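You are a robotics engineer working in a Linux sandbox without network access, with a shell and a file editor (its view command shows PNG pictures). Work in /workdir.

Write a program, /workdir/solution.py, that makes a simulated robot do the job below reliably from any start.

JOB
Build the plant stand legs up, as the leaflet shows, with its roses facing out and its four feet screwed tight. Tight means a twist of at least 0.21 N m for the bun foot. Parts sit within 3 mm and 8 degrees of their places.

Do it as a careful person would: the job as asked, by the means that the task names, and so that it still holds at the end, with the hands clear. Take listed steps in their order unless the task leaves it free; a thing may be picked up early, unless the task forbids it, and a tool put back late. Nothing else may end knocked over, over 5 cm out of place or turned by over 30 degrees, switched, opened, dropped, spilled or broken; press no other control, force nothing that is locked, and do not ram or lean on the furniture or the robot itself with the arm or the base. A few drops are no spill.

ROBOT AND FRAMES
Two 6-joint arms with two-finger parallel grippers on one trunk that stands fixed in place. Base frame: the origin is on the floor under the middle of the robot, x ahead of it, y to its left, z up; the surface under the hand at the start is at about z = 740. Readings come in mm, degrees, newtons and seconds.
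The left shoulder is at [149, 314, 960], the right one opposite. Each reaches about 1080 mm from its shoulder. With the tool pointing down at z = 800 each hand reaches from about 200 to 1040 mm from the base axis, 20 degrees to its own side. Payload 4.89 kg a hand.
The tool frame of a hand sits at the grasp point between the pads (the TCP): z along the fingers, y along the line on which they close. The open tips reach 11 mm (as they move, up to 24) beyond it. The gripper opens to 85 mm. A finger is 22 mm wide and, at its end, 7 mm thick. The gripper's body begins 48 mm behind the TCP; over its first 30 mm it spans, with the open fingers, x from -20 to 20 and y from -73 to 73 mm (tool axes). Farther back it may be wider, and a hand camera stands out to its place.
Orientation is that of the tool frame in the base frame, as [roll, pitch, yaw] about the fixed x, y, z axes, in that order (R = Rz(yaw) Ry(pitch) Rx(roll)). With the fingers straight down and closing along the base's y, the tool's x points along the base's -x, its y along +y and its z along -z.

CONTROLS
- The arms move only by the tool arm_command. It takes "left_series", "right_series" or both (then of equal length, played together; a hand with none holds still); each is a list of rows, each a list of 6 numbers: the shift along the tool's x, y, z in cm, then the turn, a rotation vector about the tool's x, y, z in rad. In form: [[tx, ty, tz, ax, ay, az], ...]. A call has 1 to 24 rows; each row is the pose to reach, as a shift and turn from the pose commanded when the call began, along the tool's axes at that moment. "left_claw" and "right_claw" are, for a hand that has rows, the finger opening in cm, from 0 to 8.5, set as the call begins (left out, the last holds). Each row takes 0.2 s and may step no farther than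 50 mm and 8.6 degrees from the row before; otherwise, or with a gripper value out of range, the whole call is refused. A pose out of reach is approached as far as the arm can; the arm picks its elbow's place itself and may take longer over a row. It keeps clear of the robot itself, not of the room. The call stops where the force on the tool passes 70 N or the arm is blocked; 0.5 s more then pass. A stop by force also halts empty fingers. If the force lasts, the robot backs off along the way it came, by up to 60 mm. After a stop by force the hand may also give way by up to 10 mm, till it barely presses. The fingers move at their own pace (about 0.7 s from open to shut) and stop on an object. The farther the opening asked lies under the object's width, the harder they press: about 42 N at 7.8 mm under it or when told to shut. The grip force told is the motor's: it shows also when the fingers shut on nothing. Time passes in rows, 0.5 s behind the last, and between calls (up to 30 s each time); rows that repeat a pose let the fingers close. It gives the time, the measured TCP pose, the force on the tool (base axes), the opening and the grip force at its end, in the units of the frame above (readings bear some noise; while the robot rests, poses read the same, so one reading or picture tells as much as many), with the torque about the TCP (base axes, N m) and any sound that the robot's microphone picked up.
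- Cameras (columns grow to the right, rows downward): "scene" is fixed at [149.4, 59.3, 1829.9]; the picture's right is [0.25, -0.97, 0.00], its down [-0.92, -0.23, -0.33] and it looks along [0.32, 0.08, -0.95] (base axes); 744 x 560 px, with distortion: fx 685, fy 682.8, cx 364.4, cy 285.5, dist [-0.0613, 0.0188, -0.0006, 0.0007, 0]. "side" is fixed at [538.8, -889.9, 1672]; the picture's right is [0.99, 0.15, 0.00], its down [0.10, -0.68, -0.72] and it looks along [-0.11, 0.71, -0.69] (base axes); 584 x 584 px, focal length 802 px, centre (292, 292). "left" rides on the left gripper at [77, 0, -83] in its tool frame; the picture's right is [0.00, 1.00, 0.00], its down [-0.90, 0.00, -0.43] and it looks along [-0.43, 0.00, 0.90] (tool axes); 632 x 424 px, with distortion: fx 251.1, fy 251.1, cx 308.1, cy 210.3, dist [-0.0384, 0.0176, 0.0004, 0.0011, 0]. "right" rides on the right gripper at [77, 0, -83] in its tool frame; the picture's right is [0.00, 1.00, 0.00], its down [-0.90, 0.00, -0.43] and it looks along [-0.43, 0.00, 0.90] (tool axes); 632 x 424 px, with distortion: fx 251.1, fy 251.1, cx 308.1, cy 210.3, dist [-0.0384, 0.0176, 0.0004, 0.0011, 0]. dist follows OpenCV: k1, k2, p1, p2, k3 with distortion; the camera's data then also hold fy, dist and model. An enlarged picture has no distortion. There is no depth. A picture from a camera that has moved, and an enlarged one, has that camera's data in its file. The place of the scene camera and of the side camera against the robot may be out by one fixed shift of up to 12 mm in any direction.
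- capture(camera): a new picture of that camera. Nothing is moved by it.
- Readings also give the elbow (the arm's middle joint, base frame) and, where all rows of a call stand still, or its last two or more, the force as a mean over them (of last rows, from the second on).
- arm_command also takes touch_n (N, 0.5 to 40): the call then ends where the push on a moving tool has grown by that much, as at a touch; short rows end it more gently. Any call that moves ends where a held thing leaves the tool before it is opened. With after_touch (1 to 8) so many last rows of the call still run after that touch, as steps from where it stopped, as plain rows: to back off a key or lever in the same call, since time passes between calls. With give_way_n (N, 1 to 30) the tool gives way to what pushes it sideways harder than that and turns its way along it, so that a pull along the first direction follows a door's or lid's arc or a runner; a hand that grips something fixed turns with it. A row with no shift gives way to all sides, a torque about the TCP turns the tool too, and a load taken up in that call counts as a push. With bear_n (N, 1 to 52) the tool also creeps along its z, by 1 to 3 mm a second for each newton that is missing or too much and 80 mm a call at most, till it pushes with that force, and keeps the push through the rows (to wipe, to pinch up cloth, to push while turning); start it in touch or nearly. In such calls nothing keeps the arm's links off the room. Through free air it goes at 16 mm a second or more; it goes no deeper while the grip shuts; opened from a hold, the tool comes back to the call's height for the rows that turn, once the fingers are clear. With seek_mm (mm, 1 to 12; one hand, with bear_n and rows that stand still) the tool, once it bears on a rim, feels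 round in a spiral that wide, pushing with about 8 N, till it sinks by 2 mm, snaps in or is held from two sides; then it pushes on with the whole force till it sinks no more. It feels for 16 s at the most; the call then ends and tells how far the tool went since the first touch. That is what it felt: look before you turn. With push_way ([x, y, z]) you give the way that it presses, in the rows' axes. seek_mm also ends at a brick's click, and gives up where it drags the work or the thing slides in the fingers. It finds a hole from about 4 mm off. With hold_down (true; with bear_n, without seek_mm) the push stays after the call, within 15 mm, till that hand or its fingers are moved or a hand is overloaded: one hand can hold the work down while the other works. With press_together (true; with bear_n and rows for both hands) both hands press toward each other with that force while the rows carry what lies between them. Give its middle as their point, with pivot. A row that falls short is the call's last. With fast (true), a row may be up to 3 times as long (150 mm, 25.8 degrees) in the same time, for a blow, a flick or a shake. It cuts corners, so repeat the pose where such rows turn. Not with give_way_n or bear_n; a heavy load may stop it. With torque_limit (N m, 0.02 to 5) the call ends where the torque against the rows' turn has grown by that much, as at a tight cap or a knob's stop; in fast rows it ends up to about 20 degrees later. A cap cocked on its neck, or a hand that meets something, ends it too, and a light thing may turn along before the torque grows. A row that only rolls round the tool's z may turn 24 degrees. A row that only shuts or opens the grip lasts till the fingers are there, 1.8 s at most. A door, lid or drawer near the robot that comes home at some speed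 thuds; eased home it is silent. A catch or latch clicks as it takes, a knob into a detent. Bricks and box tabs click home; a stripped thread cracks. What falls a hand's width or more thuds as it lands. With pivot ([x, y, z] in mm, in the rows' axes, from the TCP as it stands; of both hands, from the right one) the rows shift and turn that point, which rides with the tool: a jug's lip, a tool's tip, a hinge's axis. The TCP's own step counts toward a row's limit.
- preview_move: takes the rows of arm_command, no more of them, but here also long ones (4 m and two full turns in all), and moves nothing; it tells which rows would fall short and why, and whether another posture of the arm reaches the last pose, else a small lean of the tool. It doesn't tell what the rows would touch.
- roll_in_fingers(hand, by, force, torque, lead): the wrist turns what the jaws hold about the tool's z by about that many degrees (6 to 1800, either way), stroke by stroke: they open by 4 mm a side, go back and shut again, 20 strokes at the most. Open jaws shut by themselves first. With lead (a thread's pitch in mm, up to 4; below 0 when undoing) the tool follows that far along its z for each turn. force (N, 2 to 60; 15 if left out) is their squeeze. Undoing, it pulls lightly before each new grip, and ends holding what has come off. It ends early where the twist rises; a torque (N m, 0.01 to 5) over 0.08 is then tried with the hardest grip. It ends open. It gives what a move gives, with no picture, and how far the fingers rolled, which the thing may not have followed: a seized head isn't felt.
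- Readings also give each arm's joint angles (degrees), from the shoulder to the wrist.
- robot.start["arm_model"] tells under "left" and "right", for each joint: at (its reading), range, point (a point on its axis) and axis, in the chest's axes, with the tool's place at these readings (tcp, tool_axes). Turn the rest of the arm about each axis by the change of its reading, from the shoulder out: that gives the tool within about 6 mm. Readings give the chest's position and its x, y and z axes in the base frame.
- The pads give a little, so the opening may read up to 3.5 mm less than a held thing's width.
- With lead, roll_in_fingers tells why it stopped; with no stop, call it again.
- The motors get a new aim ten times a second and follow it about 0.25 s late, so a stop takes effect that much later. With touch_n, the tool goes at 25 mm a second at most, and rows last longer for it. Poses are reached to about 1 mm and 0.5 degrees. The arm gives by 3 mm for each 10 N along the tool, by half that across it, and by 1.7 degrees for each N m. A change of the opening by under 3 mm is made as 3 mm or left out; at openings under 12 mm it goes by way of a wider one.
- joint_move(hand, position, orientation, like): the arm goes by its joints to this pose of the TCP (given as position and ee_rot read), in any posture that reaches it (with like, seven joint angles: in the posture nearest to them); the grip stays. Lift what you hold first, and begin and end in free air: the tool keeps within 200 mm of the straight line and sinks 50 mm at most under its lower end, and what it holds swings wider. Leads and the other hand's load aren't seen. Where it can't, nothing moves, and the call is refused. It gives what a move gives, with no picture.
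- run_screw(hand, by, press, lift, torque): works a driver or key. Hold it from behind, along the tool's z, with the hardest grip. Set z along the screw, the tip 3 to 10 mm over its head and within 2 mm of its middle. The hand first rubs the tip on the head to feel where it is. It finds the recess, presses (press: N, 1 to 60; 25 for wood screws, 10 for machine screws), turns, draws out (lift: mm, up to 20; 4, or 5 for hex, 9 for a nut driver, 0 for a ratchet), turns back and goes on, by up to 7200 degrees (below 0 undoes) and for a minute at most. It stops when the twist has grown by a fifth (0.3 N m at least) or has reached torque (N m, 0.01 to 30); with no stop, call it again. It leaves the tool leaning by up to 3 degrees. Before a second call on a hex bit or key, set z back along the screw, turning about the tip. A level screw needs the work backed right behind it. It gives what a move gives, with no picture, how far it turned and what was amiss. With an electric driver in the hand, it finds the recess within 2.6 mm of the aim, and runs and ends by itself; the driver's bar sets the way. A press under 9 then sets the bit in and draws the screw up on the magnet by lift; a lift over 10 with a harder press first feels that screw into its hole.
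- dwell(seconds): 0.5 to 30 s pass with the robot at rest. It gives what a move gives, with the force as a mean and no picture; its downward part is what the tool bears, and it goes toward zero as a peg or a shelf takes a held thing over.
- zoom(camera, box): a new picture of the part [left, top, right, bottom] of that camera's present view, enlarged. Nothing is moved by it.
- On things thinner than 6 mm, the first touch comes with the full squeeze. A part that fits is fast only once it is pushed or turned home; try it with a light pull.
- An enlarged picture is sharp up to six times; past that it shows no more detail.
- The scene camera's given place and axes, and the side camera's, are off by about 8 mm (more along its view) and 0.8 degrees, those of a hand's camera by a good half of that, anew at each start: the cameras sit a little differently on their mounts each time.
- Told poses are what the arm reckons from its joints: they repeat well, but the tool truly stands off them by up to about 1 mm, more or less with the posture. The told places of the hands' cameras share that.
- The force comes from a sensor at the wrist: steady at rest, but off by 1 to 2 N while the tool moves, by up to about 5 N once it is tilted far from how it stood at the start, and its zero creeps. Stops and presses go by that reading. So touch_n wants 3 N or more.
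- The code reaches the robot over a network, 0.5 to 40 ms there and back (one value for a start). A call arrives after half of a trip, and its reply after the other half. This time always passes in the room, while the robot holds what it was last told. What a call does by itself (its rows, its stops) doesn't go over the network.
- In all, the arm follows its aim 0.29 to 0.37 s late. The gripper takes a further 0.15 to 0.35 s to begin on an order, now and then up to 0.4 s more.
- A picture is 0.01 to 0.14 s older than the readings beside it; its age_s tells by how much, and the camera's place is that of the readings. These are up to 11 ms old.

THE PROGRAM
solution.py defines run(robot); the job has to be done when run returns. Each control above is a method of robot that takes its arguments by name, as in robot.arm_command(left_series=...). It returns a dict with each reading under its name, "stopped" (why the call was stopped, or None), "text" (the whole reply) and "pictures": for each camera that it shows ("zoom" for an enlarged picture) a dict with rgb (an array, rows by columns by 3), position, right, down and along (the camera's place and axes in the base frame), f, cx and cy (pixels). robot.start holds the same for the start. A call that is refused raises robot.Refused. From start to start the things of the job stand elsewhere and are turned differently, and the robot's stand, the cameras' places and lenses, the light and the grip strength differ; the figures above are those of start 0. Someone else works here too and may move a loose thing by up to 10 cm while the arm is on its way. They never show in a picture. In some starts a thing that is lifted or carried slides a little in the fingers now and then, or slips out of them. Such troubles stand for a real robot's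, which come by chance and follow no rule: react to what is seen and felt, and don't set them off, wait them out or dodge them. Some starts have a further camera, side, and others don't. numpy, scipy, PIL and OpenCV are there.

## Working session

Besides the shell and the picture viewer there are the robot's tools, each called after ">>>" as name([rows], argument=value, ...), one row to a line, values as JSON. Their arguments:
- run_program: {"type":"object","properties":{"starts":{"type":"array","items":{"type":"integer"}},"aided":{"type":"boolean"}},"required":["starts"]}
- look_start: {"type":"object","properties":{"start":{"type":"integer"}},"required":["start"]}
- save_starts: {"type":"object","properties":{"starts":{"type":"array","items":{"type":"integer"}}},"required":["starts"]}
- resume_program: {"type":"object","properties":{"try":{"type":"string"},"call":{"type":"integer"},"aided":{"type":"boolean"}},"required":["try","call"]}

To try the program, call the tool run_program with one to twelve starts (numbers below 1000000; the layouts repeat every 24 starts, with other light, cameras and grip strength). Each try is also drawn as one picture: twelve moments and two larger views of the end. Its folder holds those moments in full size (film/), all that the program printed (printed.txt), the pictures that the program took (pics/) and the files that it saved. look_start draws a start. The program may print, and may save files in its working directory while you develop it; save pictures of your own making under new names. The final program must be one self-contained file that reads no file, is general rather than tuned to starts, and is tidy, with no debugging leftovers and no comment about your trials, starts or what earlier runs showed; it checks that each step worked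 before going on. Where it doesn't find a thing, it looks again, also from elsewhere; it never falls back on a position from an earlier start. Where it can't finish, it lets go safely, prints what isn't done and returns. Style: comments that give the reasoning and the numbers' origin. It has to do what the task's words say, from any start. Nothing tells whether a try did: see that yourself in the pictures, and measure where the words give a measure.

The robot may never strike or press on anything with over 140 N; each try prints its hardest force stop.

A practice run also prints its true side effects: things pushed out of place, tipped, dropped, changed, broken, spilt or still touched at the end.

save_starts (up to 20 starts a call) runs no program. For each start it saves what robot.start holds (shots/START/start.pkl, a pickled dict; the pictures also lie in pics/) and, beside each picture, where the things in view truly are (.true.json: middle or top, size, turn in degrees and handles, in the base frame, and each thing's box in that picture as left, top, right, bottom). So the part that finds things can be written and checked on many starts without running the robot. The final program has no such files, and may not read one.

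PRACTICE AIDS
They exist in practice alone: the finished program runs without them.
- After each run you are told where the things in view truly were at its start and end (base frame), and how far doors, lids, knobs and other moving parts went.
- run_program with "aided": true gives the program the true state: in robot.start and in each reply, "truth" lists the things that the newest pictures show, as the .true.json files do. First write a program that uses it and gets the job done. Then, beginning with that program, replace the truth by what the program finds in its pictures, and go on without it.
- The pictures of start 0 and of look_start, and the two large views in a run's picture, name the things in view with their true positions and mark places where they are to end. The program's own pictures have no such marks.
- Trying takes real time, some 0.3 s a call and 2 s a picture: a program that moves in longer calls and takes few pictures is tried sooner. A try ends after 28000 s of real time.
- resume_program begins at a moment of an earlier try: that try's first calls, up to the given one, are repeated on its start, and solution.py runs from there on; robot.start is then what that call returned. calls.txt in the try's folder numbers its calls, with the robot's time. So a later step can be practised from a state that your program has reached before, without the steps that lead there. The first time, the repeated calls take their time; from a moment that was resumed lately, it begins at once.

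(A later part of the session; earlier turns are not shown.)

```bash
cd /workdir; cat src/50_rig.py src/60_bench.py
```

```text
# ---------------------------------------------------------------- commanding the robot

class Trouble(Exception):
    """A step did not go as planned."""


class BadHold(Trouble):
    """Only the way in which a part sits in the fingers is amiss."""


class Dropped(Trouble):
    """A part has left the fingers."""


class Rig:
    """The robot's controls, with the last readings, each hand's commanded pose and the Load that it carries."""

    def __init__(self, robot):
        self.robot, self.reading, self.loads = robot, dict(robot.start), {}
        self.arms = {hand: Arm(hand, robot.start) for hand in HANDS}
        self.aim = {hand: self.pose(hand) for hand in HANDS}
        self.mounts = {camera: np.eye(4) for camera in HANDS + ("scene",)}
        self.lenses = {hand: View(hand, robot.start["pictures"][hand], self.mounts) for hand in HANDS}
        self.lenses["scene"] = self._view("scene", robot.start["pictures"]["scene"])
        # Where each hand's camera is told to sit in the tool frame.
        self.seats = {hand: inverse(self.aim[hand]) @ self.lenses[hand].told for hand in HANDS}

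    def pose(self, hand):
        T = shift(*self.reading[hand + "_position"])
        T[:3, :3] = Rotation.from_euler("xyz", self.reading[hand + "_ee_rot"], degrees=True).as_matrix()
        return T

    def joints(self, hand):
        # The third of the seven angles belongs to a joint that this arm doesn't have.
        return np.delete(self.reading[hand + "_joint angles"], 2)

    def opening(self, hand):
        return self.reading[hand + "_opening"]

    def force(self, hand):
        return np.array(self.reading[hand + "_ft_force"])

    def balls(self, hand):
        return self.arms[hand].place(self.joints(hand))[1][0]

    def call(self, control, **arguments):
        try:
            reply = getattr(self.robot, control)(**arguments)
        except self.robot.Refused as refusal:
            raise Trouble(f"the robot refused a move: {refusal}") from refusal
        self.reading.update(reply)
        for hand, load in list(self.loads.items()):
            load.part.pose = self.pose(hand) @ load.seated
            if "left the tool" in (reply["stopped"] or "") or self.opening(hand) < load.hold.least:
                self.aim[hand], load.part.lost = self.pose(hand), True
                del self.loads[hand]
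                raise Dropped(f"the {load.part.kind.name} has slipped out of the fingers")
        return reply

    def torque(self, hand):
        """The torque about the TCP at rest; single readings scatter by 0.03 N m."""
        return np.mean([self.call("dwell", seconds=0.5)[hand + "_torque"] for _ in range(3)], 0)

    def _rows(self, hand, poses):
        return {hand + "_series": [(to_twist(inverse(self.aim[hand]) @ T) / [10, 10, 10, 1, 1, 1]).tolist() for T in poses]}

    def play(self, hand, poses, opening=None, **options):
        """Pass through tool poses; gives the reason for a stop, or None."""
        if opening is not None:
            options[hand + "_claw"] = float(opening) / 10
        # A call takes 24 rows; 21 rows of 8 degrees keep its rotation vectors under half a turn.
        for first in range(0, len(poses), 21):
            rows = poses[first:first + 21]
            stopped = self.call("arm_command", **self._rows(hand, rows), **options)["stopped"]
            # The arm follows its aim to about 1 mm; after a stop or a larger miss, go on from where it is.
            miss, twist = apart(rows[-1], self.pose(hand))
            self.aim[hand] = self.pose(hand) if stopped or miss > 2.5 or twist > 1.5 else rows[-1]
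            if stopped:
                return stopped
            if miss > 8 or twist > 5:
                return "fell short"
        return None

    def bear_down(self, hand, force, steps, **options):
        """Push straight down with a force while the tool goes through these sideways steps."""
        poses = [shift(*step) @ self.aim[hand] for step in steps]
        self.call("arm_command", **self._rows(hand, poses), bear_n=force, push_way=(-self.aim[hand][2, :3]).tolist(), **options)
        self.aim[hand] = self.pose(hand)

    def glide(self, hand, goal, stride=25.0, **options):
        """Move the tool in a straight line; gives the reason for a stop, or None."""
        return self.play(hand, straight(self.aim[hand], goal, stride), **options)

    def grip(self, hand, opening):
        """Open or shut the fingers and wait for them; gives the opening reached."""
        self.play(hand, [self.aim[hand]], opening)
        for _ in range(4):
            before = self.opening(hand)
            self.play(hand, [self.aim[hand]])
            if abs(self.opening(hand) - before) < 0.5:
                break
        return self.opening(hand)

    def follow(self, hand, way, goal, opening=None):
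        """Go through a list of joint angles and end at the pose that the last of them stands for."""
        Q = np.vstack([np.linspace(a, b, int(np.abs(b - a).max() * 2) + 2) for a, b in zip(way, way[1:])])
        poses = self.arms[hand].place(Q)[0]
        # Rows of at most 38 mm and 7.5 degrees, and a short first and last one for a soft start and stop.
        steps = np.array([apart(A, B) for A, B in zip(poses, poses[1:])])
        progress = np.r_[0, np.cumsum(np.maximum((steps / [34, 6.5]).max(1), np.abs(np.diff(Q, axis=0)).max(1) / 8))]
        n = int(progress[-1]) + 1
        marks = (np.arange(n) + 0.5) / n * progress[-1]
        rows = [poses[k] for k in np.searchsorted(progress, marks)]
        stopped = self.play(hand, rows + [goal], opening)
        if stopped:
            raise Trouble(f"the {hand} arm stopped on its way: {stopped}")

    def lens(self, camera, tool=None):
        """The camera's whole view, without a new picture; a hand's camera as it is with the tool there."""
        view = self.lenses[camera]
        if camera in HANDS:
            view.told = (self.pose(camera) if tool is None else tool) @ self.seats[camera]
        return view

    def look(self, camera, points=None):
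        """A new picture: the whole view, or enlarged so that it just holds these points."""
        if points is None:
            picture = self.robot.capture(camera=camera)["pictures"][camera]
        else:
            lens = self.lens(camera)
            size = np.array(lens.rgb.shape[1::-1], float)
            uv = np.clip(lens.project(points), 0, size)
            # Pictures gain no detail beyond six times.
            half = size / 2 * np.clip((np.ptp(uv, axis=0) / size).max(), 1 / 6, 1)
            middle = np.clip((uv.min(0) + uv.max(0)) / 2, half, size - half)
            picture = self._zoom(camera, middle - half, middle + half)
        return self._view(camera, picture)

    def _view(self, camera, picture):
        """A picture's view, with the parts of the robot that are in the way marked."""
        view = View(camera, picture, self.mounts)
        if camera in HANDS:
            view.tool = view.told @ inverse(self.seats[camera])
            view.cover_fingers(self.opening(camera), 1.5)
        else:
            for ball in np.vstack([self.balls(hand) for hand in HANDS]):
                view.cover(ball[:3] + ring_marks(0, 0, 0, ball[3] + 12, 1, 12)[:, :3] @ view.pose[:3, :3].T)
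        return view

    def _zoom(self, camera, low, high):
        return self.robot.zoom(camera=camera, box=np.r_[low, high].tolist())["pictures"]["zoom"]

    def mosaic(self, points):
        """One large scene picture with pixels of 0.7 mm, pieced together from enlarged ones that cover these points."""
        lens = self.lens("scene")
        zoom = np.median(lens.pixel(points)) / 0.7
        size = np.array(lens.rgb.shape[1::-1], float)
        uv = lens.project(points[lens.shows(points, 0)])
        low, high = np.maximum(uv.min(0) - 10, 0), np.minimum(uv.max(0) + 10, size)
        tile = size / zoom
        counts = np.ceil((high - low) / (tile - 8)).astype(int)
        canvas = None
        for corner in itertools.product(*(np.linspace(a, b, n) for a, b, n in zip(low, high - tile, counts))):
            corner = np.clip(corner, 0, size - tile)
            if not np.any(np.all((uv > corner) & (uv < corner + tile), 1)):
                continue
            piece = self._zoom("scene", corner, corner + tile)
            if canvas is None:
                # Enlarged pictures share the camera's axes, so they differ only by scale and shift.
                centre = (lens.centre - low + 12) * zoom
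                canvas = dict(piece, f=lens.focal[0] * zoom, cx=centre[0], cy=centre[1])
                canvas["open"] = np.zeros(((high - low + 24) * zoom).astype(int)[::-1], np.uint8)
                canvas["rgb"] = np.zeros(canvas["open"].shape + (3,), np.uint8)
            scale = canvas["f"] / piece["f"]
            offset = centre - 0.5 - scale * (np.array([piece["cx"], piece["cy"]]) - 0.5)
            for layer, content in (("rgb", piece["rgb"]), ("open", np.ones(piece["rgb"].shape[:2], np.uint8))):
                cv2.warpAffine(np.ascontiguousarray(content), np.c_[scale * np.eye(2), offset], canvas["open"].shape[::-1],
                               canvas[layer], cv2.INTER_LINEAR, cv2.BORDER_TRANSPARENT)
        canvas["open"] = cv2.erode(canvas["open"], np.ones((9, 9), np.uint8))
        return self._view("scene", canvas)


# ---------------------------------------------------------------- the bench
# Its frame lies at the top's front left corner, x toward the back wall; the top stretches along -y.

TABLE_HEIGHT, BENCH_DEPTH = 740.0, 600.0
KIT_WIDTH = 1000.0      # the stretch of the bench, from its left end, on which parts are looked for
BACK_ROW = 375.0        # leaflets stand behind this line
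BENCH = Shape(boxes=[box(0, BENCH_DEPTH, -1600, 0, -30, 0)], step=12, bevel=1.0)
# The left wall stands 3 to 6 mm off the top.
WALLS = Shape(hidden=[box(BENCH_DEPTH, 900, -2500, 300, -800, 1500), box(-1500, 900, 2, 300, -800, 1500)])
# Until the things on the bench are known, all of it counts as filled to the rods' or a leaflet's height.
UNKNOWN = Shape(hidden=[box(0, BENCH_DEPTH, -1600, 0, 0, ROD_TIP), box(BACK_ROW, BENCH_DEPTH, -1600, 0, 0, 265)])
BEYOND = Shape(hidden=[box(0, BENCH_DEPTH, -1600, -KIT_WIDTH, 0, 120), box(BACK_ROW, BENCH_DEPTH, -1600, -KIT_WIDTH, 0, 265)])


def grid(xs, ys, z=0.0):
    return np.stack(np.broadcast_arrays(xs[:, None], ys[None, :], z), -1)


def kit_area(bench, step=25.0, z=0.0):
    return apply(bench, grid(np.arange(0, BENCH_DEPTH + 1, step), np.arange(-KIT_WIDTH, 1, step), z).reshape(-1, 3))


def ramp(values, low, high):
    return np.clip((values - low) / (high - low), 0, 1)


def tones(rgb):
    """Shade, warmth and greenness as logarithms, in which a change of the light is a mere offset."""
    return np.log(rgb + 8) @ np.array([[1 / 3, 1, -0.5], [1 / 3, 0, 1], [1 / 3, -1, -0.5]], np.float32)


def behind(eye, points, balls):
    """Which points a set of balls hides from the eye; there may be several sets."""
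    offset = (balls[..., :3] - eye).astype(np.float32)
    along = offset @ unit(points - eye).astype(np.float32).T
    return np.any(along ** 2 > np.sum(offset ** 2, -1, keepdims=True) - balls[..., 3:] ** 2, -2)


def find_bench(view):
    """Where the top's own colour ends along three sides, with brighter, warmer walls at the left and behind."""
    rows, columns = view.rgb.shape[:2]
    middle = tones(view.rgb[rows // 4:-rows // 4, columns // 4:-columns // 4]).reshape(-1, 3)
    middle = middle[middle[:, 0] < np.median(middle[:, 0])]
    top = np.median(middle[middle[:, 1] < np.median(middle[:, 1])], 0)

    def search(frames, xs, ys, strictness):
        step = xs[1] - xs[0]
        depth, length, best = round(BENCH_DEPTH / step), int(900 / step), []
        for frame in frames:
            points = apply(frame, grid(xs, ys))
            tone, seen = tones(view.colours(points)) - top, view.clear(points)
            like_top = cv2.blur(np.float32(norm(tone * [1.2, 12, 12]) < 1), (3, 3)) * seen
            along_x, along_y = (np.roll(tone, -1, k) - np.roll(tone, 1, k) for k in (0, 1))
            end = np.clip(along_y @ [2.5, 4, 0] - 0.15, 0, 1) * np.roll(like_top, 2, 1)
            back = np.clip(along_x @ [2.5, 4, 0] - 0.15, 0, 1) * np.roll(like_top, 2, 0)
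            front = np.clip(5 * np.abs(along_x[..., 0]) - 0.3, 0, 1) * np.roll(like_top, -2, 0)
            # The leaflet's edges are long bright steps too, but more of the top lies beyond them.
            beyond = strictness * cv2.blur(like_top, (5, 5))
            end, back = end - np.roll(beyond, -6, 1), back - np.roll(beyond, -6, 0)
            end, back, front = np.cumsum(end * seen, 0), np.cumsum(back * seen, 1), np.cumsum(front * seen, 1)
            back, front = (sums[:, length:] - sums[:, :-length] for sums in (back, front))
            merit = (end[depth:] - end[:-depth])[:, length:] + back[depth:] + 0.7 * front[:-depth]
            i, j = np.unravel_index(merit.argmax(), merit.shape)
            best.append((merit[i, j], frame @ shift(xs[i], ys[j + length])))
        return max(best, key=lambda b: b[0])[1]

    rough = search([shift(z=TABLE_HEIGHT) @ turn("z", a) for a in range(-70, 71, 2)],
                   np.arange(-100, 1500, 10.0), np.arange(-900, 1300, 10.0), 1.5)
    return search([rough @ turn("z", a) for a in np.arange(-2, 2.1, 0.25)],
                  np.arange(-30, 630, 3.0), np.arange(-930, 30, 3.0), 0.0)


def rest_poses(arm, other, bench, eye):
    """Tool poses and joint angles for an idle arm, best first: out of the scene camera's and the other arm's way."""
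    def reachable(which, points):
        poses = [hand_pose(p, heading(which.shoulder - p)) for p in points]
        return [(T, q) for T in poses for q in [which.solve(T)] if q is not None]

    base = shift(*arm.shoulder[:2])
    found = reachable(arm, [apply(base @ turn("z", bearing), [radius, 0, z]) for bearing, radius, z in
                            itertools.product(range(-120, 121, 15), (260, 330, 420, 520), (1000, 1070, 1150, 1280))])
    balls = arm.place([q for _, q in found])[1]
    hidden = behind(eye, np.vstack([kit_area(bench, 50), kit_area(bench, 100, 100)]), balls).mean(1)
    work = kit_area(bench, 130, 150)
    work = reachable(other, work[apply(inverse(bench), work)[:, 0] < BACK_ROW + 30])
    crowding = np.zeros(len(found))
    for _, q in work:
        crowding += ramp(-ball_gap(balls[:, 6::2], other.place(q)[1][0, 6::2]), -110, -40) / len(work)
    toward = norm(np.array([T[:2, 3] for T, _ in found]) - apply(bench, [200, -450, 0])[:2])
    return [found[k] for k in np.argsort(3000 * hidden + 600 * crowding + 0.1 * toward)]
```

```bash
cd /workdir; cat src/65_survey.py
```

```text
# ---------------------------------------------------------------- finding things in a picture

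class Kind:
    """A kind of thing: its shape and paint, how many there are, and the ways in which it can rest.

    A rest is (tilts, period): turns that give about the same outline, and after how many degrees
    about the vertical that outline repeats (0 for a round one). The first rest is the usual one.
    `least` is the share of its lines that a picture has to show for the thing to count as found.
    """

    def __init__(self, name, shape, paint, count, rests, least=0.5):
        self.name, self.shape, self.paint, self.count, self.least = name, shape, paint, count, least
        self.skin = shape.skin(6)
        self.rests = [([self.resting(T) for T in tilts], period) for tilts, period in rests]

    def resting(self, tilt):
        """The pose, tilted so, that puts the middle over the origin and the lowest point at its height."""
        x, y, _ = apply(tilt, self.shape.middle * [0, 0, 1])
        return shift(-x, -y, -apply(tilt, self.shape.hull)[:, 2].min()) @ tilt

    def nearest_rest(self, pose):
        """The rest that it would most nearly fall into from a pose."""
        return max((T @ S for tilts, _ in self.rests for T in tilts for S in SAME[self]), key=lambda T: T[2, :3] @ pose[2, :3])


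class Thing:
    def __init__(self, kind, pose, support=1.0):
        self.kind, self.shape, self.pose, self.support = kind, kind.shape, pose, support
        # Once the thing is built in: where it belongs and where it was seen, in the stand's frame.
        self.seat = self.place = None
        # How often it has been gripped, and the (hand, hold) of each try that went amiss.
        self.times_gripped, self.mishaps = 0, []
        # Whether it has fallen since it was last seen, and whether it was found leaning on something.
        self.lost = self.askew = False

    @property
    def middle(self):
        return apply(self.pose, self.shape.middle)

    def solid(self, margin):
        return EASEL if self.kind is SHEET else self.shape, self.pose, margin


def turns(step):
    return [turn("z", a) for a in range(0, 360, step)]


def spun(tilts, *angles):
    return [turn("z", a) @ T for T in tilts for a in angles]


LEVEL, FLIPPED = np.eye(4), turn("x", 180)
RAIL_FLIP = shift(z=RAIL_HEIGHT) @ FLIPPED
TOP = Kind("top", STAND, "top", 1, [([LEVEL], 90)])
PEGS = Kind("peg board", PEG_BOARD, "wood", 1, [([LEVEL], 90)], 0.3)
RACKS = Kind("rack", RACK, "wood", 1, [([LEVEL], 180)], 0.25)
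SHEET = Kind("leaflet", LEAFLET, "white", 1, [([turn("z", -90) @ turn("x", LEAFLET_SLOPE)], 360)])
BLOCKS = Kind("corner block", BLOCK, "white", 4,
              [([LEVEL], 90), (spun([turn("x", 90), turn("x", -90)], 0, 180), 180)], 0.6)
APRONS = Kind("apron", APRON, "white", 4, [([LEVEL], 180), ([turn("x", -90), turn("x", 90)], 180)])
# A leg lies on its beads, its narrow end 3 degrees down.
LEGS = Kind("leg", LEG, "white", 4, [([LEVEL], 0), (spun([turn("y", 92.5)], 0, 180), 180), ([FLIPPED], 0)], 0.48)
RAILS = Kind("cross rail", RAIL, "green", 2, [([LEVEL, FLIPPED], 180), (spun([turn("x", 90)], 0, 180), 180)])
FEET = Kind("bun foot", FOOT, "white", 4, [([LEVEL], 0), ([FLIPPED], 0), ([turn("y", 90)], 360)], 0.66)
PARTS, LONG = (BLOCKS, APRONS, LEGS, RAILS, FEET), (APRONS, RAILS)
# Turns that leave each part as it was.
SAME = {BLOCKS: [LEVEL, shift(z=BLOCK_HEIGHT) @ turn("z", 90) @ FLIPPED], LEGS: turns(12), FEET: turns(12), RAILS: turns(180),
        APRONS: [LEVEL, shift(z=APRON_HEIGHT) @ turn("y", 180)]}


class TopView:
    """A picture laid out flat on the bench and sorted by paint: +1 is that paint, -1 is not, 0 is not known."""

    CELL, ORIGIN = 1.5, np.array([-30.0, -KIT_WIDTH])

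    def __init__(self, view, bench):
        self.view, self.bench = view, bench
        cells = grid(np.arange(-30, BENCH_DEPTH + 30, self.CELL), np.arange(-KIT_WIDTH, 30, self.CELL))
        points = apply(bench, cells)
        self.seen = view.clear(points) & (BENCH.distance(cells - [0, 0, 15]) < -3)
        if view.camera in HANDS:
            # Far off, a hand's camera sees the bench too coarsely and too flat.
            self.seen &= view.pixel(points) < 2.3
        tone = tones(view.colours(points))
        shade, warmth, green = np.moveaxis(tone - self._top_tone(tone), -1, 0)
        # Measured against the bench: white paint is 0.1 to 0.2 warmer, the top's pine 0.40, the holders' wood 0.54.
        wood, painted = ramp(warmth, 0.25, 0.35), ramp(green, 0.07, 0.13)
        bright = ramp(shade + 1.5 * np.clip(warmth, 0, 0.2), 0.15, 0.45)
        # A white face in the shade is no brighter than the bench, but tinted otherwise.
        shaded = 0.55 * ramp(np.hypot(warmth, 2 * green), 0.04, 0.09)
        paints = {"white": np.maximum(bright * (1 - painted), shaded) * (1 - wood), "green": painted * (1 - wood),
                  "wood": wood, "top": bright * (1 - painted) * ramp(-warmth, -0.56, -0.48)}
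        self.paints = {name: np.float32((2 * share - 1) * self.seen) for name, share in paints.items()}
        self.paints["wood"][paints["white"] > 0.5] = 0
        # Shadows darken the bench but hardly tint it.
        self.strange = self.seen & ((shade > 0.3) | (shade < -0.9) | (np.hypot(warmth / 2, green) > 0.1))

    def _top_tone(self, tone):
        """The tone that the bare bench has round each cell, followed from its shaded parts into the lamp's light."""
        coarse, seen = tone[::4, ::4], self.seen[::4, ::4]
        if not seen.any():
            return tone
        local = usual = np.median(coarse[seen & (coarse[..., 0] <= np.percentile(coarse[seen][:, 0], 30))], 0)
        for darker, brighter in [(-1, 0.3)] + [(-0.35, 0.2)] * 6:
            off = coarse - local
            bare = seen & (norm(off[..., 1:]) < 0.07) & (off[..., 0] > darker) & (off[..., 0] < brighter)
            layers = np.float32(np.dstack([coarse, bare]) * bare[..., None])
            sums = cv2.GaussianBlur(layers, (0, 0), 4) + 0.03 * cv2.GaussianBlur(layers, (0, 0), 15)
            local = (sums[..., :3] + 1e-5 * usual) / (sums[..., 3:] + 1e-5)
        return cv2.resize(local, tone.shape[1::-1])

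    def cell(self, points):
        """Row and column at which points show."""
        eye, points = apply(inverse(self.bench), self.view.eye), apply(inverse(self.bench), points)
        flat = eye[:2] + (points[..., :2] - eye[:2]) * eye[2] / np.maximum(eye[2] - points[..., 2:], 20)
        return (flat - self.ORIGIN) / self.CELL

    def frame(self, cell):
        """A frame on the bench at a row and column."""
        return self.bench @ shift(*(self.ORIGIN + self.CELL * np.array(cell)))

    def draw(self, mask, shape, T, corner=(0, 0)):
        for piece in shape.pieces:
            outline = np.rint(16 * (self.cell(apply(T, piece)) - corner)[:, ::-1]).astype(np.int32)
            cv2.fillConvexPoly(mask, cv2.convexHull(outline), 1, shift=4)
        return mask

    def blank(self, thing):
        """What a known thing covers says nothing about others, but parts do show against bare wood."""
        def outline(shape, border):
            mask = self.draw(np.zeros(self.seen.shape, np.uint8), shape, thing.pose)
            return cv2.dilate(mask, np.ones((border, border), np.uint8)) > 0

        self.paints["wood"][outline(thing.shape, 3)] = 0
        if thing.kind.paint != "wood":
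            painted = outline(STAND_RIM if thing.kind is TOP else thing.shape, 3)
            self.paints["white"][painted] = self.paints["green"][painted] = 0
        self.strange &= ~outline(thing.shape, 9)

    def votes(self, paint, points):
        """What the picture says of the rays through a two-dimensional array of points."""
        cells = np.float32(self.cell(points))
        return cv2.remap(self.paints[paint], cells[..., 1], cells[..., 0], cv2.INTER_LINEAR)

    def suspects(self, kinds):
        """Points at which there is enough unexplained paint for one of these kinds."""
        return [self.frame(bounds.mean(0))[:3, 3] for paint in sorted({kind.paint for kind in kinds})
                for bounds in self.patches(paint, 400) if norm(np.ptp(bounds, axis=0)) * self.CELL < 330]

    def patches(self, paint, least):
        """Bounds (rows, columns) of the patches of a paint that cover at least that area."""
        mask = cv2.morphologyEx(np.uint8(self.paints[paint] > 0.2), cv2.MORPH_OPEN, np.ones((3, 3), np.uint8))
        # Aprons cut the rack into pieces.
        bridge = 33 if paint == "wood" else 3
        stats = cv2.connectedComponentsWithStats(cv2.dilate(mask, np.ones((bridge, bridge), np.uint8)))[2][1:]
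        return [np.array([[y, x], [y + h, x + w]]) for x, y, w, h, area in stats if area * self.CELL ** 2 >= least]

    def match(self, kind, tilt, yaws, bounds):
        """The pose at which a thing's outline best covers its paint within bounds, and a merit up to 1."""
        middle, best = bounds.mean(0), (-1.0, None)
        for yaw in yaws:
            T = self.frame(middle) @ turn("z", yaw) @ tilt
            cells = self.cell(apply(T, kind.shape.hull))
            corner = np.floor(cells.min(0)) - 3
            inside = self.draw(np.zeros(np.int32(cells.max(0) - corner) + 5, np.uint8), kind.shape, T, corner)
            rim = cv2.dilate(inside, np.ones((5, 5), np.uint8)) - inside
            # The outline may slide till its middle is at the bounds' edge; a rim of other colours counts for it.
            size = np.array(inside.shape)
            low, high = bounds[0] - size // 2, bounds[1] + size // 2 + 1
            window = cv2.getRectSubPix(self.paints[kind.paint], tuple((high - low)[::-1].tolist()),
                                       tuple(((low + high - 1) / 2)[::-1].tolist()))
            template = np.float32(0.7 * inside / inside.sum() - 0.3 * rim / rim.sum())
            _, merit, _, at = cv2.minMaxLoc(cv2.matchTemplate(window, template, cv2.TM_CCORR))
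            if merit > best[0]:
                best = merit, self.frame(middle + low + at[::-1] - corner) @ turn("z", yaw)
        return best


def yaws_for(kind, period):
    """Yaws so close that the ends of the thing are never more than 3 mm off."""
    return np.linspace(0, period, int(np.radians(period) * kind.shape.radius / 6) + 1, endpoint=False)


def lying_freedom(mm, degrees):
    """A thing on a level surface can shift along it and turn about the vertical."""
    return spreads([mm, mm, 0.2], [0.1, 0.1, degrees])


def find_things(top, kinds, known, wanted, tumbled=False, refuted=()):
    """Explain the picture's patches, the likeliest first; adds to `known` and gives what it found.

    `wanted` maps each kind to how many are missing. With `tumbled`, rests other than the usual count too.
    `refuted` are things that a closer look has not borne out.
    """
    found, tried, proposals = [], [], {}
    while True:
        offers = []
        for kind in (k for k in kinds if wanted[k] > sum(t.kind is k for t in found)):
            size = np.sort(np.ptp(kind.shape.bounds, axis=0))
            for bounds in top.patches(kind.paint, 0.3 * size[0] * size[1]):
                if norm(np.ptp(bounds, axis=0)) * top.CELL < 0.45 * size[1 + (size[2] > 100)]:
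                    continue
                for n, (tilts, period) in enumerate(kind.rests if tumbled else kind.rests[:1 + (kind is LEGS)]):
                    key = (kind, n, bounds.tobytes())
                    if key not in proposals:
                        proposals[key] = top.match(kind, tilts[0], yaws_for(kind, period), bounds)
                    if proposals[key][0] > 0.25 and key not in tried:
                        offers.append((proposals[key][0], key, tilts, proposals[key][1]))
        if not offers:
            return found
        _, key, tilts, frame = max(offers, key=lambda offer: offer[0])
        # Several kinds may cover the same spot about equally well; their edges decide.
        rivals = [o for o in offers if norm(o[3][:2, 3] - frame[:2, 3]) < 40 and o[0] > proposals[key][0] - 0.15]
        tried += [o[1] for o in rivals]
        thing = max((confirm(top.view, key[0], frame, tilts, known) for _, key, tilts, frame in rivals), key=lambda t: t.support)
        least = thing.kind.least + 0.25 * any(t.kind is thing.kind and norm(t.middle - thing.middle) < 12 for t in refuted)
        if thing.support > least and not any(overlap(thing, other) for other in known):
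            found.append(thing)
            known.append(thing)
            top.blank(thing)
            tried = [k for k in tried if k not in [o[1] for o in rivals] or k[0] is thing.kind]


def overlap(a, b):
    shape, T, _ = b.solid(0.0)
    points = np.vstack([a.kind.skin, a.shape.middle + 0.5 * (a.shape.hull - a.shape.middle)])
    return shape.distance(apply(inverse(T) @ a.pose, points)).min() < -4


def confirm(view, kind, frame, tilts, known):
    """The best edge fit of a thing whose outline shows at this frame on the bench."""
    for base in known:
        if base.kind in (PEGS, RACKS) and kind in PARTS:
            # What would cut into a board stands on it, and so is nearer to the camera than it seemed.
            board, skin = base.shape.boxes[0], apply(inverse(base.pose) @ frame @ tilts[0], kind.skin)
            if np.any(np.all((skin[:, :2] > board[0, :2] + 4) & (skin[:, :2] < board[1, :2] - 4), 1) & (skin[:, 2] < board[1, 2])):
                ray = view.eye - frame[:3, 3]
                frame = shift(*ray * board[1, 2] / ray[2]) @ frame
                break
    others = screens(known, frame[:3, 3])
    return max((examine(view, kind, frame @ tilt, lying_freedom(4, 6), 5, others) for tilt in tilts), key=lambda t: t.support)


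def examine(view, kind, T, freedom, reach, others):
    """Fit a loose thing to its edges, and again if it then proves to be turned the other way round."""
    T, support = fit([view], kind.shape, T, freedom, reach, others)
    turned = right_way_round(view, kind, T, others)
    if apart(T, turned)[1] > 1:
        T, support = fit([view], kind.shape, turned, freedom, 2.5, others)
    return Thing(kind, T, support)


def likely_poses(tops, kind, centre, solids):
    """Poses near a point on the bench in which a part best fills the room that its paint takes in several views."""
    def merits(turned, middles):
        index = np.rint((points @ turned.as_matrix().transpose(0, 2, 1) + middles[:, None] - origin) / step).astype(int)
        return evidence[tuple(np.clip(index, 0, np.array(evidence.shape) - 1).T)].mean(0)

    step, origin, random = 3.0, centre - [180, 180, 6], np.random.default_rng(0)
    cells = origin + step * np.moveaxis(np.mgrid[:121, :121, :76], 0, -1)
    votes = np.array([top.votes(kind.paint, cells.reshape(121 * 121, -1, 3)) for top in tops])
    # A view that shows something else there outweighs two that show the paint.
    evidence = np.minimum(votes, 2 * votes).mean(0).reshape(cells.shape[:3])
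    for shape, T, _ in solids:
        near = (evidence > -1) & (norm(cells - apply(T, shape.middle)) < shape.radius)
        evidence[near] -= 2 * (shape.distance(apply(inverse(T), cells[near])) < -1)
    evidence = np.pad(evidence[1:-1, 1:-1, 1:-1], 1, constant_values=-1)
    if evidence.max() < 0.3:
        return []
    points = 0.92 * (random.choice(kind.skin, 90) - kind.shape.middle)
    levers = np.sqrt(np.mean(norm(points)[:, None] ** 2 - points ** 2, 0))
    # The best of many random poses each climb on by ever smaller random steps.
    turned, middles = Rotation.random(15000, random), random.choice(cells[evidence > 0.6 * evidence.max()], 15000)
    best = np.argsort(-merits(turned, middles))[:40]
    for stride in np.geomspace(8, 0.8, 16):
        steps = stride * random.normal(size=(40 * 60, 6)) * (np.arange(40 * 60) % 60 > 0)[:, None]
        turned = turned[np.repeat(best, 60)] * Rotation.from_rotvec(steps[:, 3:] / levers)
        middles = middles[np.repeat(best, 60)] + steps[:, :3]
        scores = merits(turned, middles)
        best = 60 * np.arange(40) + scores.reshape(40, 60).argmax(1)
    return [from_twist(np.r_[middles[k], turned[k].as_rotvec()]) @ shift(*-kind.shape.middle)
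            for k in best[np.argsort(-scores[best])] if scores[k] > max(0.2, scores.max() - 0.15)]


def find_askew(tops, kind, centre, known):
    """A part that lies on, in or against other things, from several views; or None."""
    views, others = [top.view for top in tops if top.view.camera in HANDS], screens(known, centre)
    solids = [thing.solid(0.0) for thing in known] + [(BENCH, tops[0].bench, 0.0)]
    found = []
    for T in likely_poses(tops, kind, centre, solids)[:20]:
        for reach in (10, 4):
            T, support = fit(views, kind.shape, T, spreads([reach / 2] * 3, [reach] * 3), reach, others)
        found.append(Thing(kind, T, support))
    found = [thing for thing in found if thing.support > kind.least and not any(overlap(thing, other) for other in known)]
    return max(found, key=lambda thing: thing.support, default=None)


def refit_held(views, shape, T, others, mm, degrees, reach):
    """Fit a part that sits between the pads, where it can only slide and turn; gives the proof and the pose."""
    pads = views[0].tool @ PADS
    T = fit(views, shape, T, spreads([mm, 0.6, mm], [0.4, degrees, 0.4]), reach, others, pads)[0]
    return Edges(views[0], shape, T, 1.2, others).proof(pads, [0, 2, 4]), T


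def find_held(view, shape, T, others, drops, tips):
    """Look for a part in the fingers at pose T, and where it would be after these drops and tips."""
    def merit(proof, U):
        # The best of fifty starts gains a little by chance alone, and one camera tells depth poorly.
        return proof - 0.04 - 0.004 * min(sum(apart(inverse(T) @ pads, inverse(U) @ pads)), 25)

    pads = view.tool @ PADS
    proof, _ = refit_held([view], shape, T, others, 1.0, 1.0, 2.5)
    if proof > 0.9:
        return proof, T
    starts = [shift(z=-drop) @ pads @ turn("y", tip) @ inverse(pads) @ T for drop in drops for tip in tips]
    moved = max((refit_held([view], shape, U, others, 2.0, 4.0, 3.5) for U in starts), key=lambda found: merit(*found))
    return moved if merit(*moved) > proof else (proof, T)


def screens(things, point, *without):
    """The solids that may hide what stands at a point."""
    return [t.solid(0.5) for t in things if t not in without and norm(t.middle - point) < t.shape.radius + 300]


def right_way_round(view, kind, T, others):
    """A part's outline hardly tells where its slots, its rose or its notch are; look at those alone."""
    if kind is BLOCKS and T[2, 2] > 0.7:
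        poses = [T @ turn("z", a) for a in (0, 90, 180, 270)]
        return poses[np.argmax([Edges(view, SLOT_RIMS, U, 1.2, others).support() + 0.12 * (U is poses[0]) for U in poses])]
    if kind is APRONS:
        poses = [T, T @ turn("z", 180)]
        return poses[np.argmax([rose_sign(view, U, others) for U in poses])]
    if kind is RAILS and abs(T[2, 2]) > 0.7:
        upright = T if T[2, 2] > 0 else T @ RAIL_FLIP
        notched = shows_notch(view, upright, others)
        return T if notched is None else upright if notched else upright @ RAIL_FLIP
    return T


def rose_sign(view, T, others):
    """Above 0 where the rose's place shows pink, below 0 where it is in plain sight and doesn't."""
    points = apply(T, np.array(list(itertools.product(range(-6, 7, 2), (-7, -8, -9), range(14, 26, 2)))))
    seen = view.clear(points) & in_sight(view.eye, points, [(APRON_BODY, T, 0.0), *others])
    if seen.sum() < 12:
        return 0.0
    # The rose is 0.25 less green than the white paint round it.
    paint = np.median(tones(view.colours(apply(T, grid(np.arange(-48, 49, 4.0), np.array([-3.0, 3.0]), APRON_HEIGHT))))[..., 2])
    pink = paint - np.percentile(tones(view.colours(points[None, seen]))[0, :, 2], 15)
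    return (pink - 0.08) * seen.mean()


def shows_notch(view, T, others):
    """Whether a rail's upper face has steps across it near its middle; None where that is hidden."""
    x = np.arange(-45, 45.1, 0.5)
    points = apply(T, grid(x, np.arange(-4, 5.0), RAIL_HEIGHT))
    middle = (np.abs(x) > 6) & (np.abs(x) < 15)
    seen = view.clear(points[:, 4]) & in_sight(view.eye, points[:, 4], others)
    if not seen[middle].all():
        return None
    shade = tones(view.colours(points))[..., 0].mean(1)
    steps = np.abs(np.roll(shade, 2) - np.roll(shade, -2))
    return steps[middle].max() > 0.04 + 2 * np.median(steps[seen])


def find_top(view, bench):
    """The stand's top; a camera that isn't calibrated yet shows it a little too high, low or tilted."""
    top = TopView(view, bench)
    area = np.int32((np.array([[80, -KIT_WIDTH + 100], [BACK_ROW - 40, -100]]) - top.ORIGIN) / top.CELL)
    T = top.match(TOP, LEVEL, yaws_for(TOP, 90), area)[1]
    for reach in (8, 3):
        T, support = fit([view], STAND, T, spreads([8, 8, 10], [0.8, 0.8, 4]), reach)
    ray = view.eye - T[:3, 3]
    return Thing(TOP, shift(*T[:3, 3] + ray * (bench[2, 3] - T[2, 3]) / ray[2]) @ turn("z", heading(T[:3, 0])), support)


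def find_leaflet(top):
    """The sheet's lower edge: bench in front, white behind it, over the sheet's width."""
    strip = Kind("strip", Shape(hidden=[box(0, 12, -210, 210, 0, 0.1)]), "white", 1, [])
    bounds = np.int32((np.array([[BACK_ROW - 40, -800], [BACK_ROW + 90, -210]]) - top.ORIGIN) / top.CELL)
    _, frame = top.match(strip, LEVEL, np.arange(-10, 11), bounds)
    T = frame @ turn("z", -90) @ turn("x", LEAFLET_SLOPE)
    # Wipe out the printed lines, which would pass for the sheet's edges.
    plain = copy.copy(top.view)
    plain.rgb = cv2.morphologyEx(plain.rgb, cv2.MORPH_CLOSE, np.ones((9, 9), np.uint8))
    for reach in (14, 5):
        T, support = fit([plain], LEAFLET, T, lying_freedom(10, 1.5), reach)
    return Thing(SHEET, T, support)


def find_clutter(top):
    """Boxes round whatever else stands on the bench."""
    mask = cv2.morphologyEx(np.uint8(top.strange), cv2.MORPH_OPEN, np.ones((7, 7), np.uint8))
    boxes = []
    for x, y, w, h, area in cv2.connectedComponentsWithStats(mask)[2][1:]:
        (u0, v0), (u1, v1) = top.ORIGIN + top.CELL * np.array([[y, x], [y + h, x + w]])
        # One view doesn't tell heights: large things in the back row count as leaflets, the rest as jars.
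        if area * top.CELL ** 2 > 300:
            boxes.append(box(u0, u1, v0, v1, 0, 265 if u1 > BACK_ROW + 60 and area * top.CELL ** 2 > 4000 else 65))
    return [(Shape(hidden=[b]), top.bench, 3.0) for b in boxes]
```

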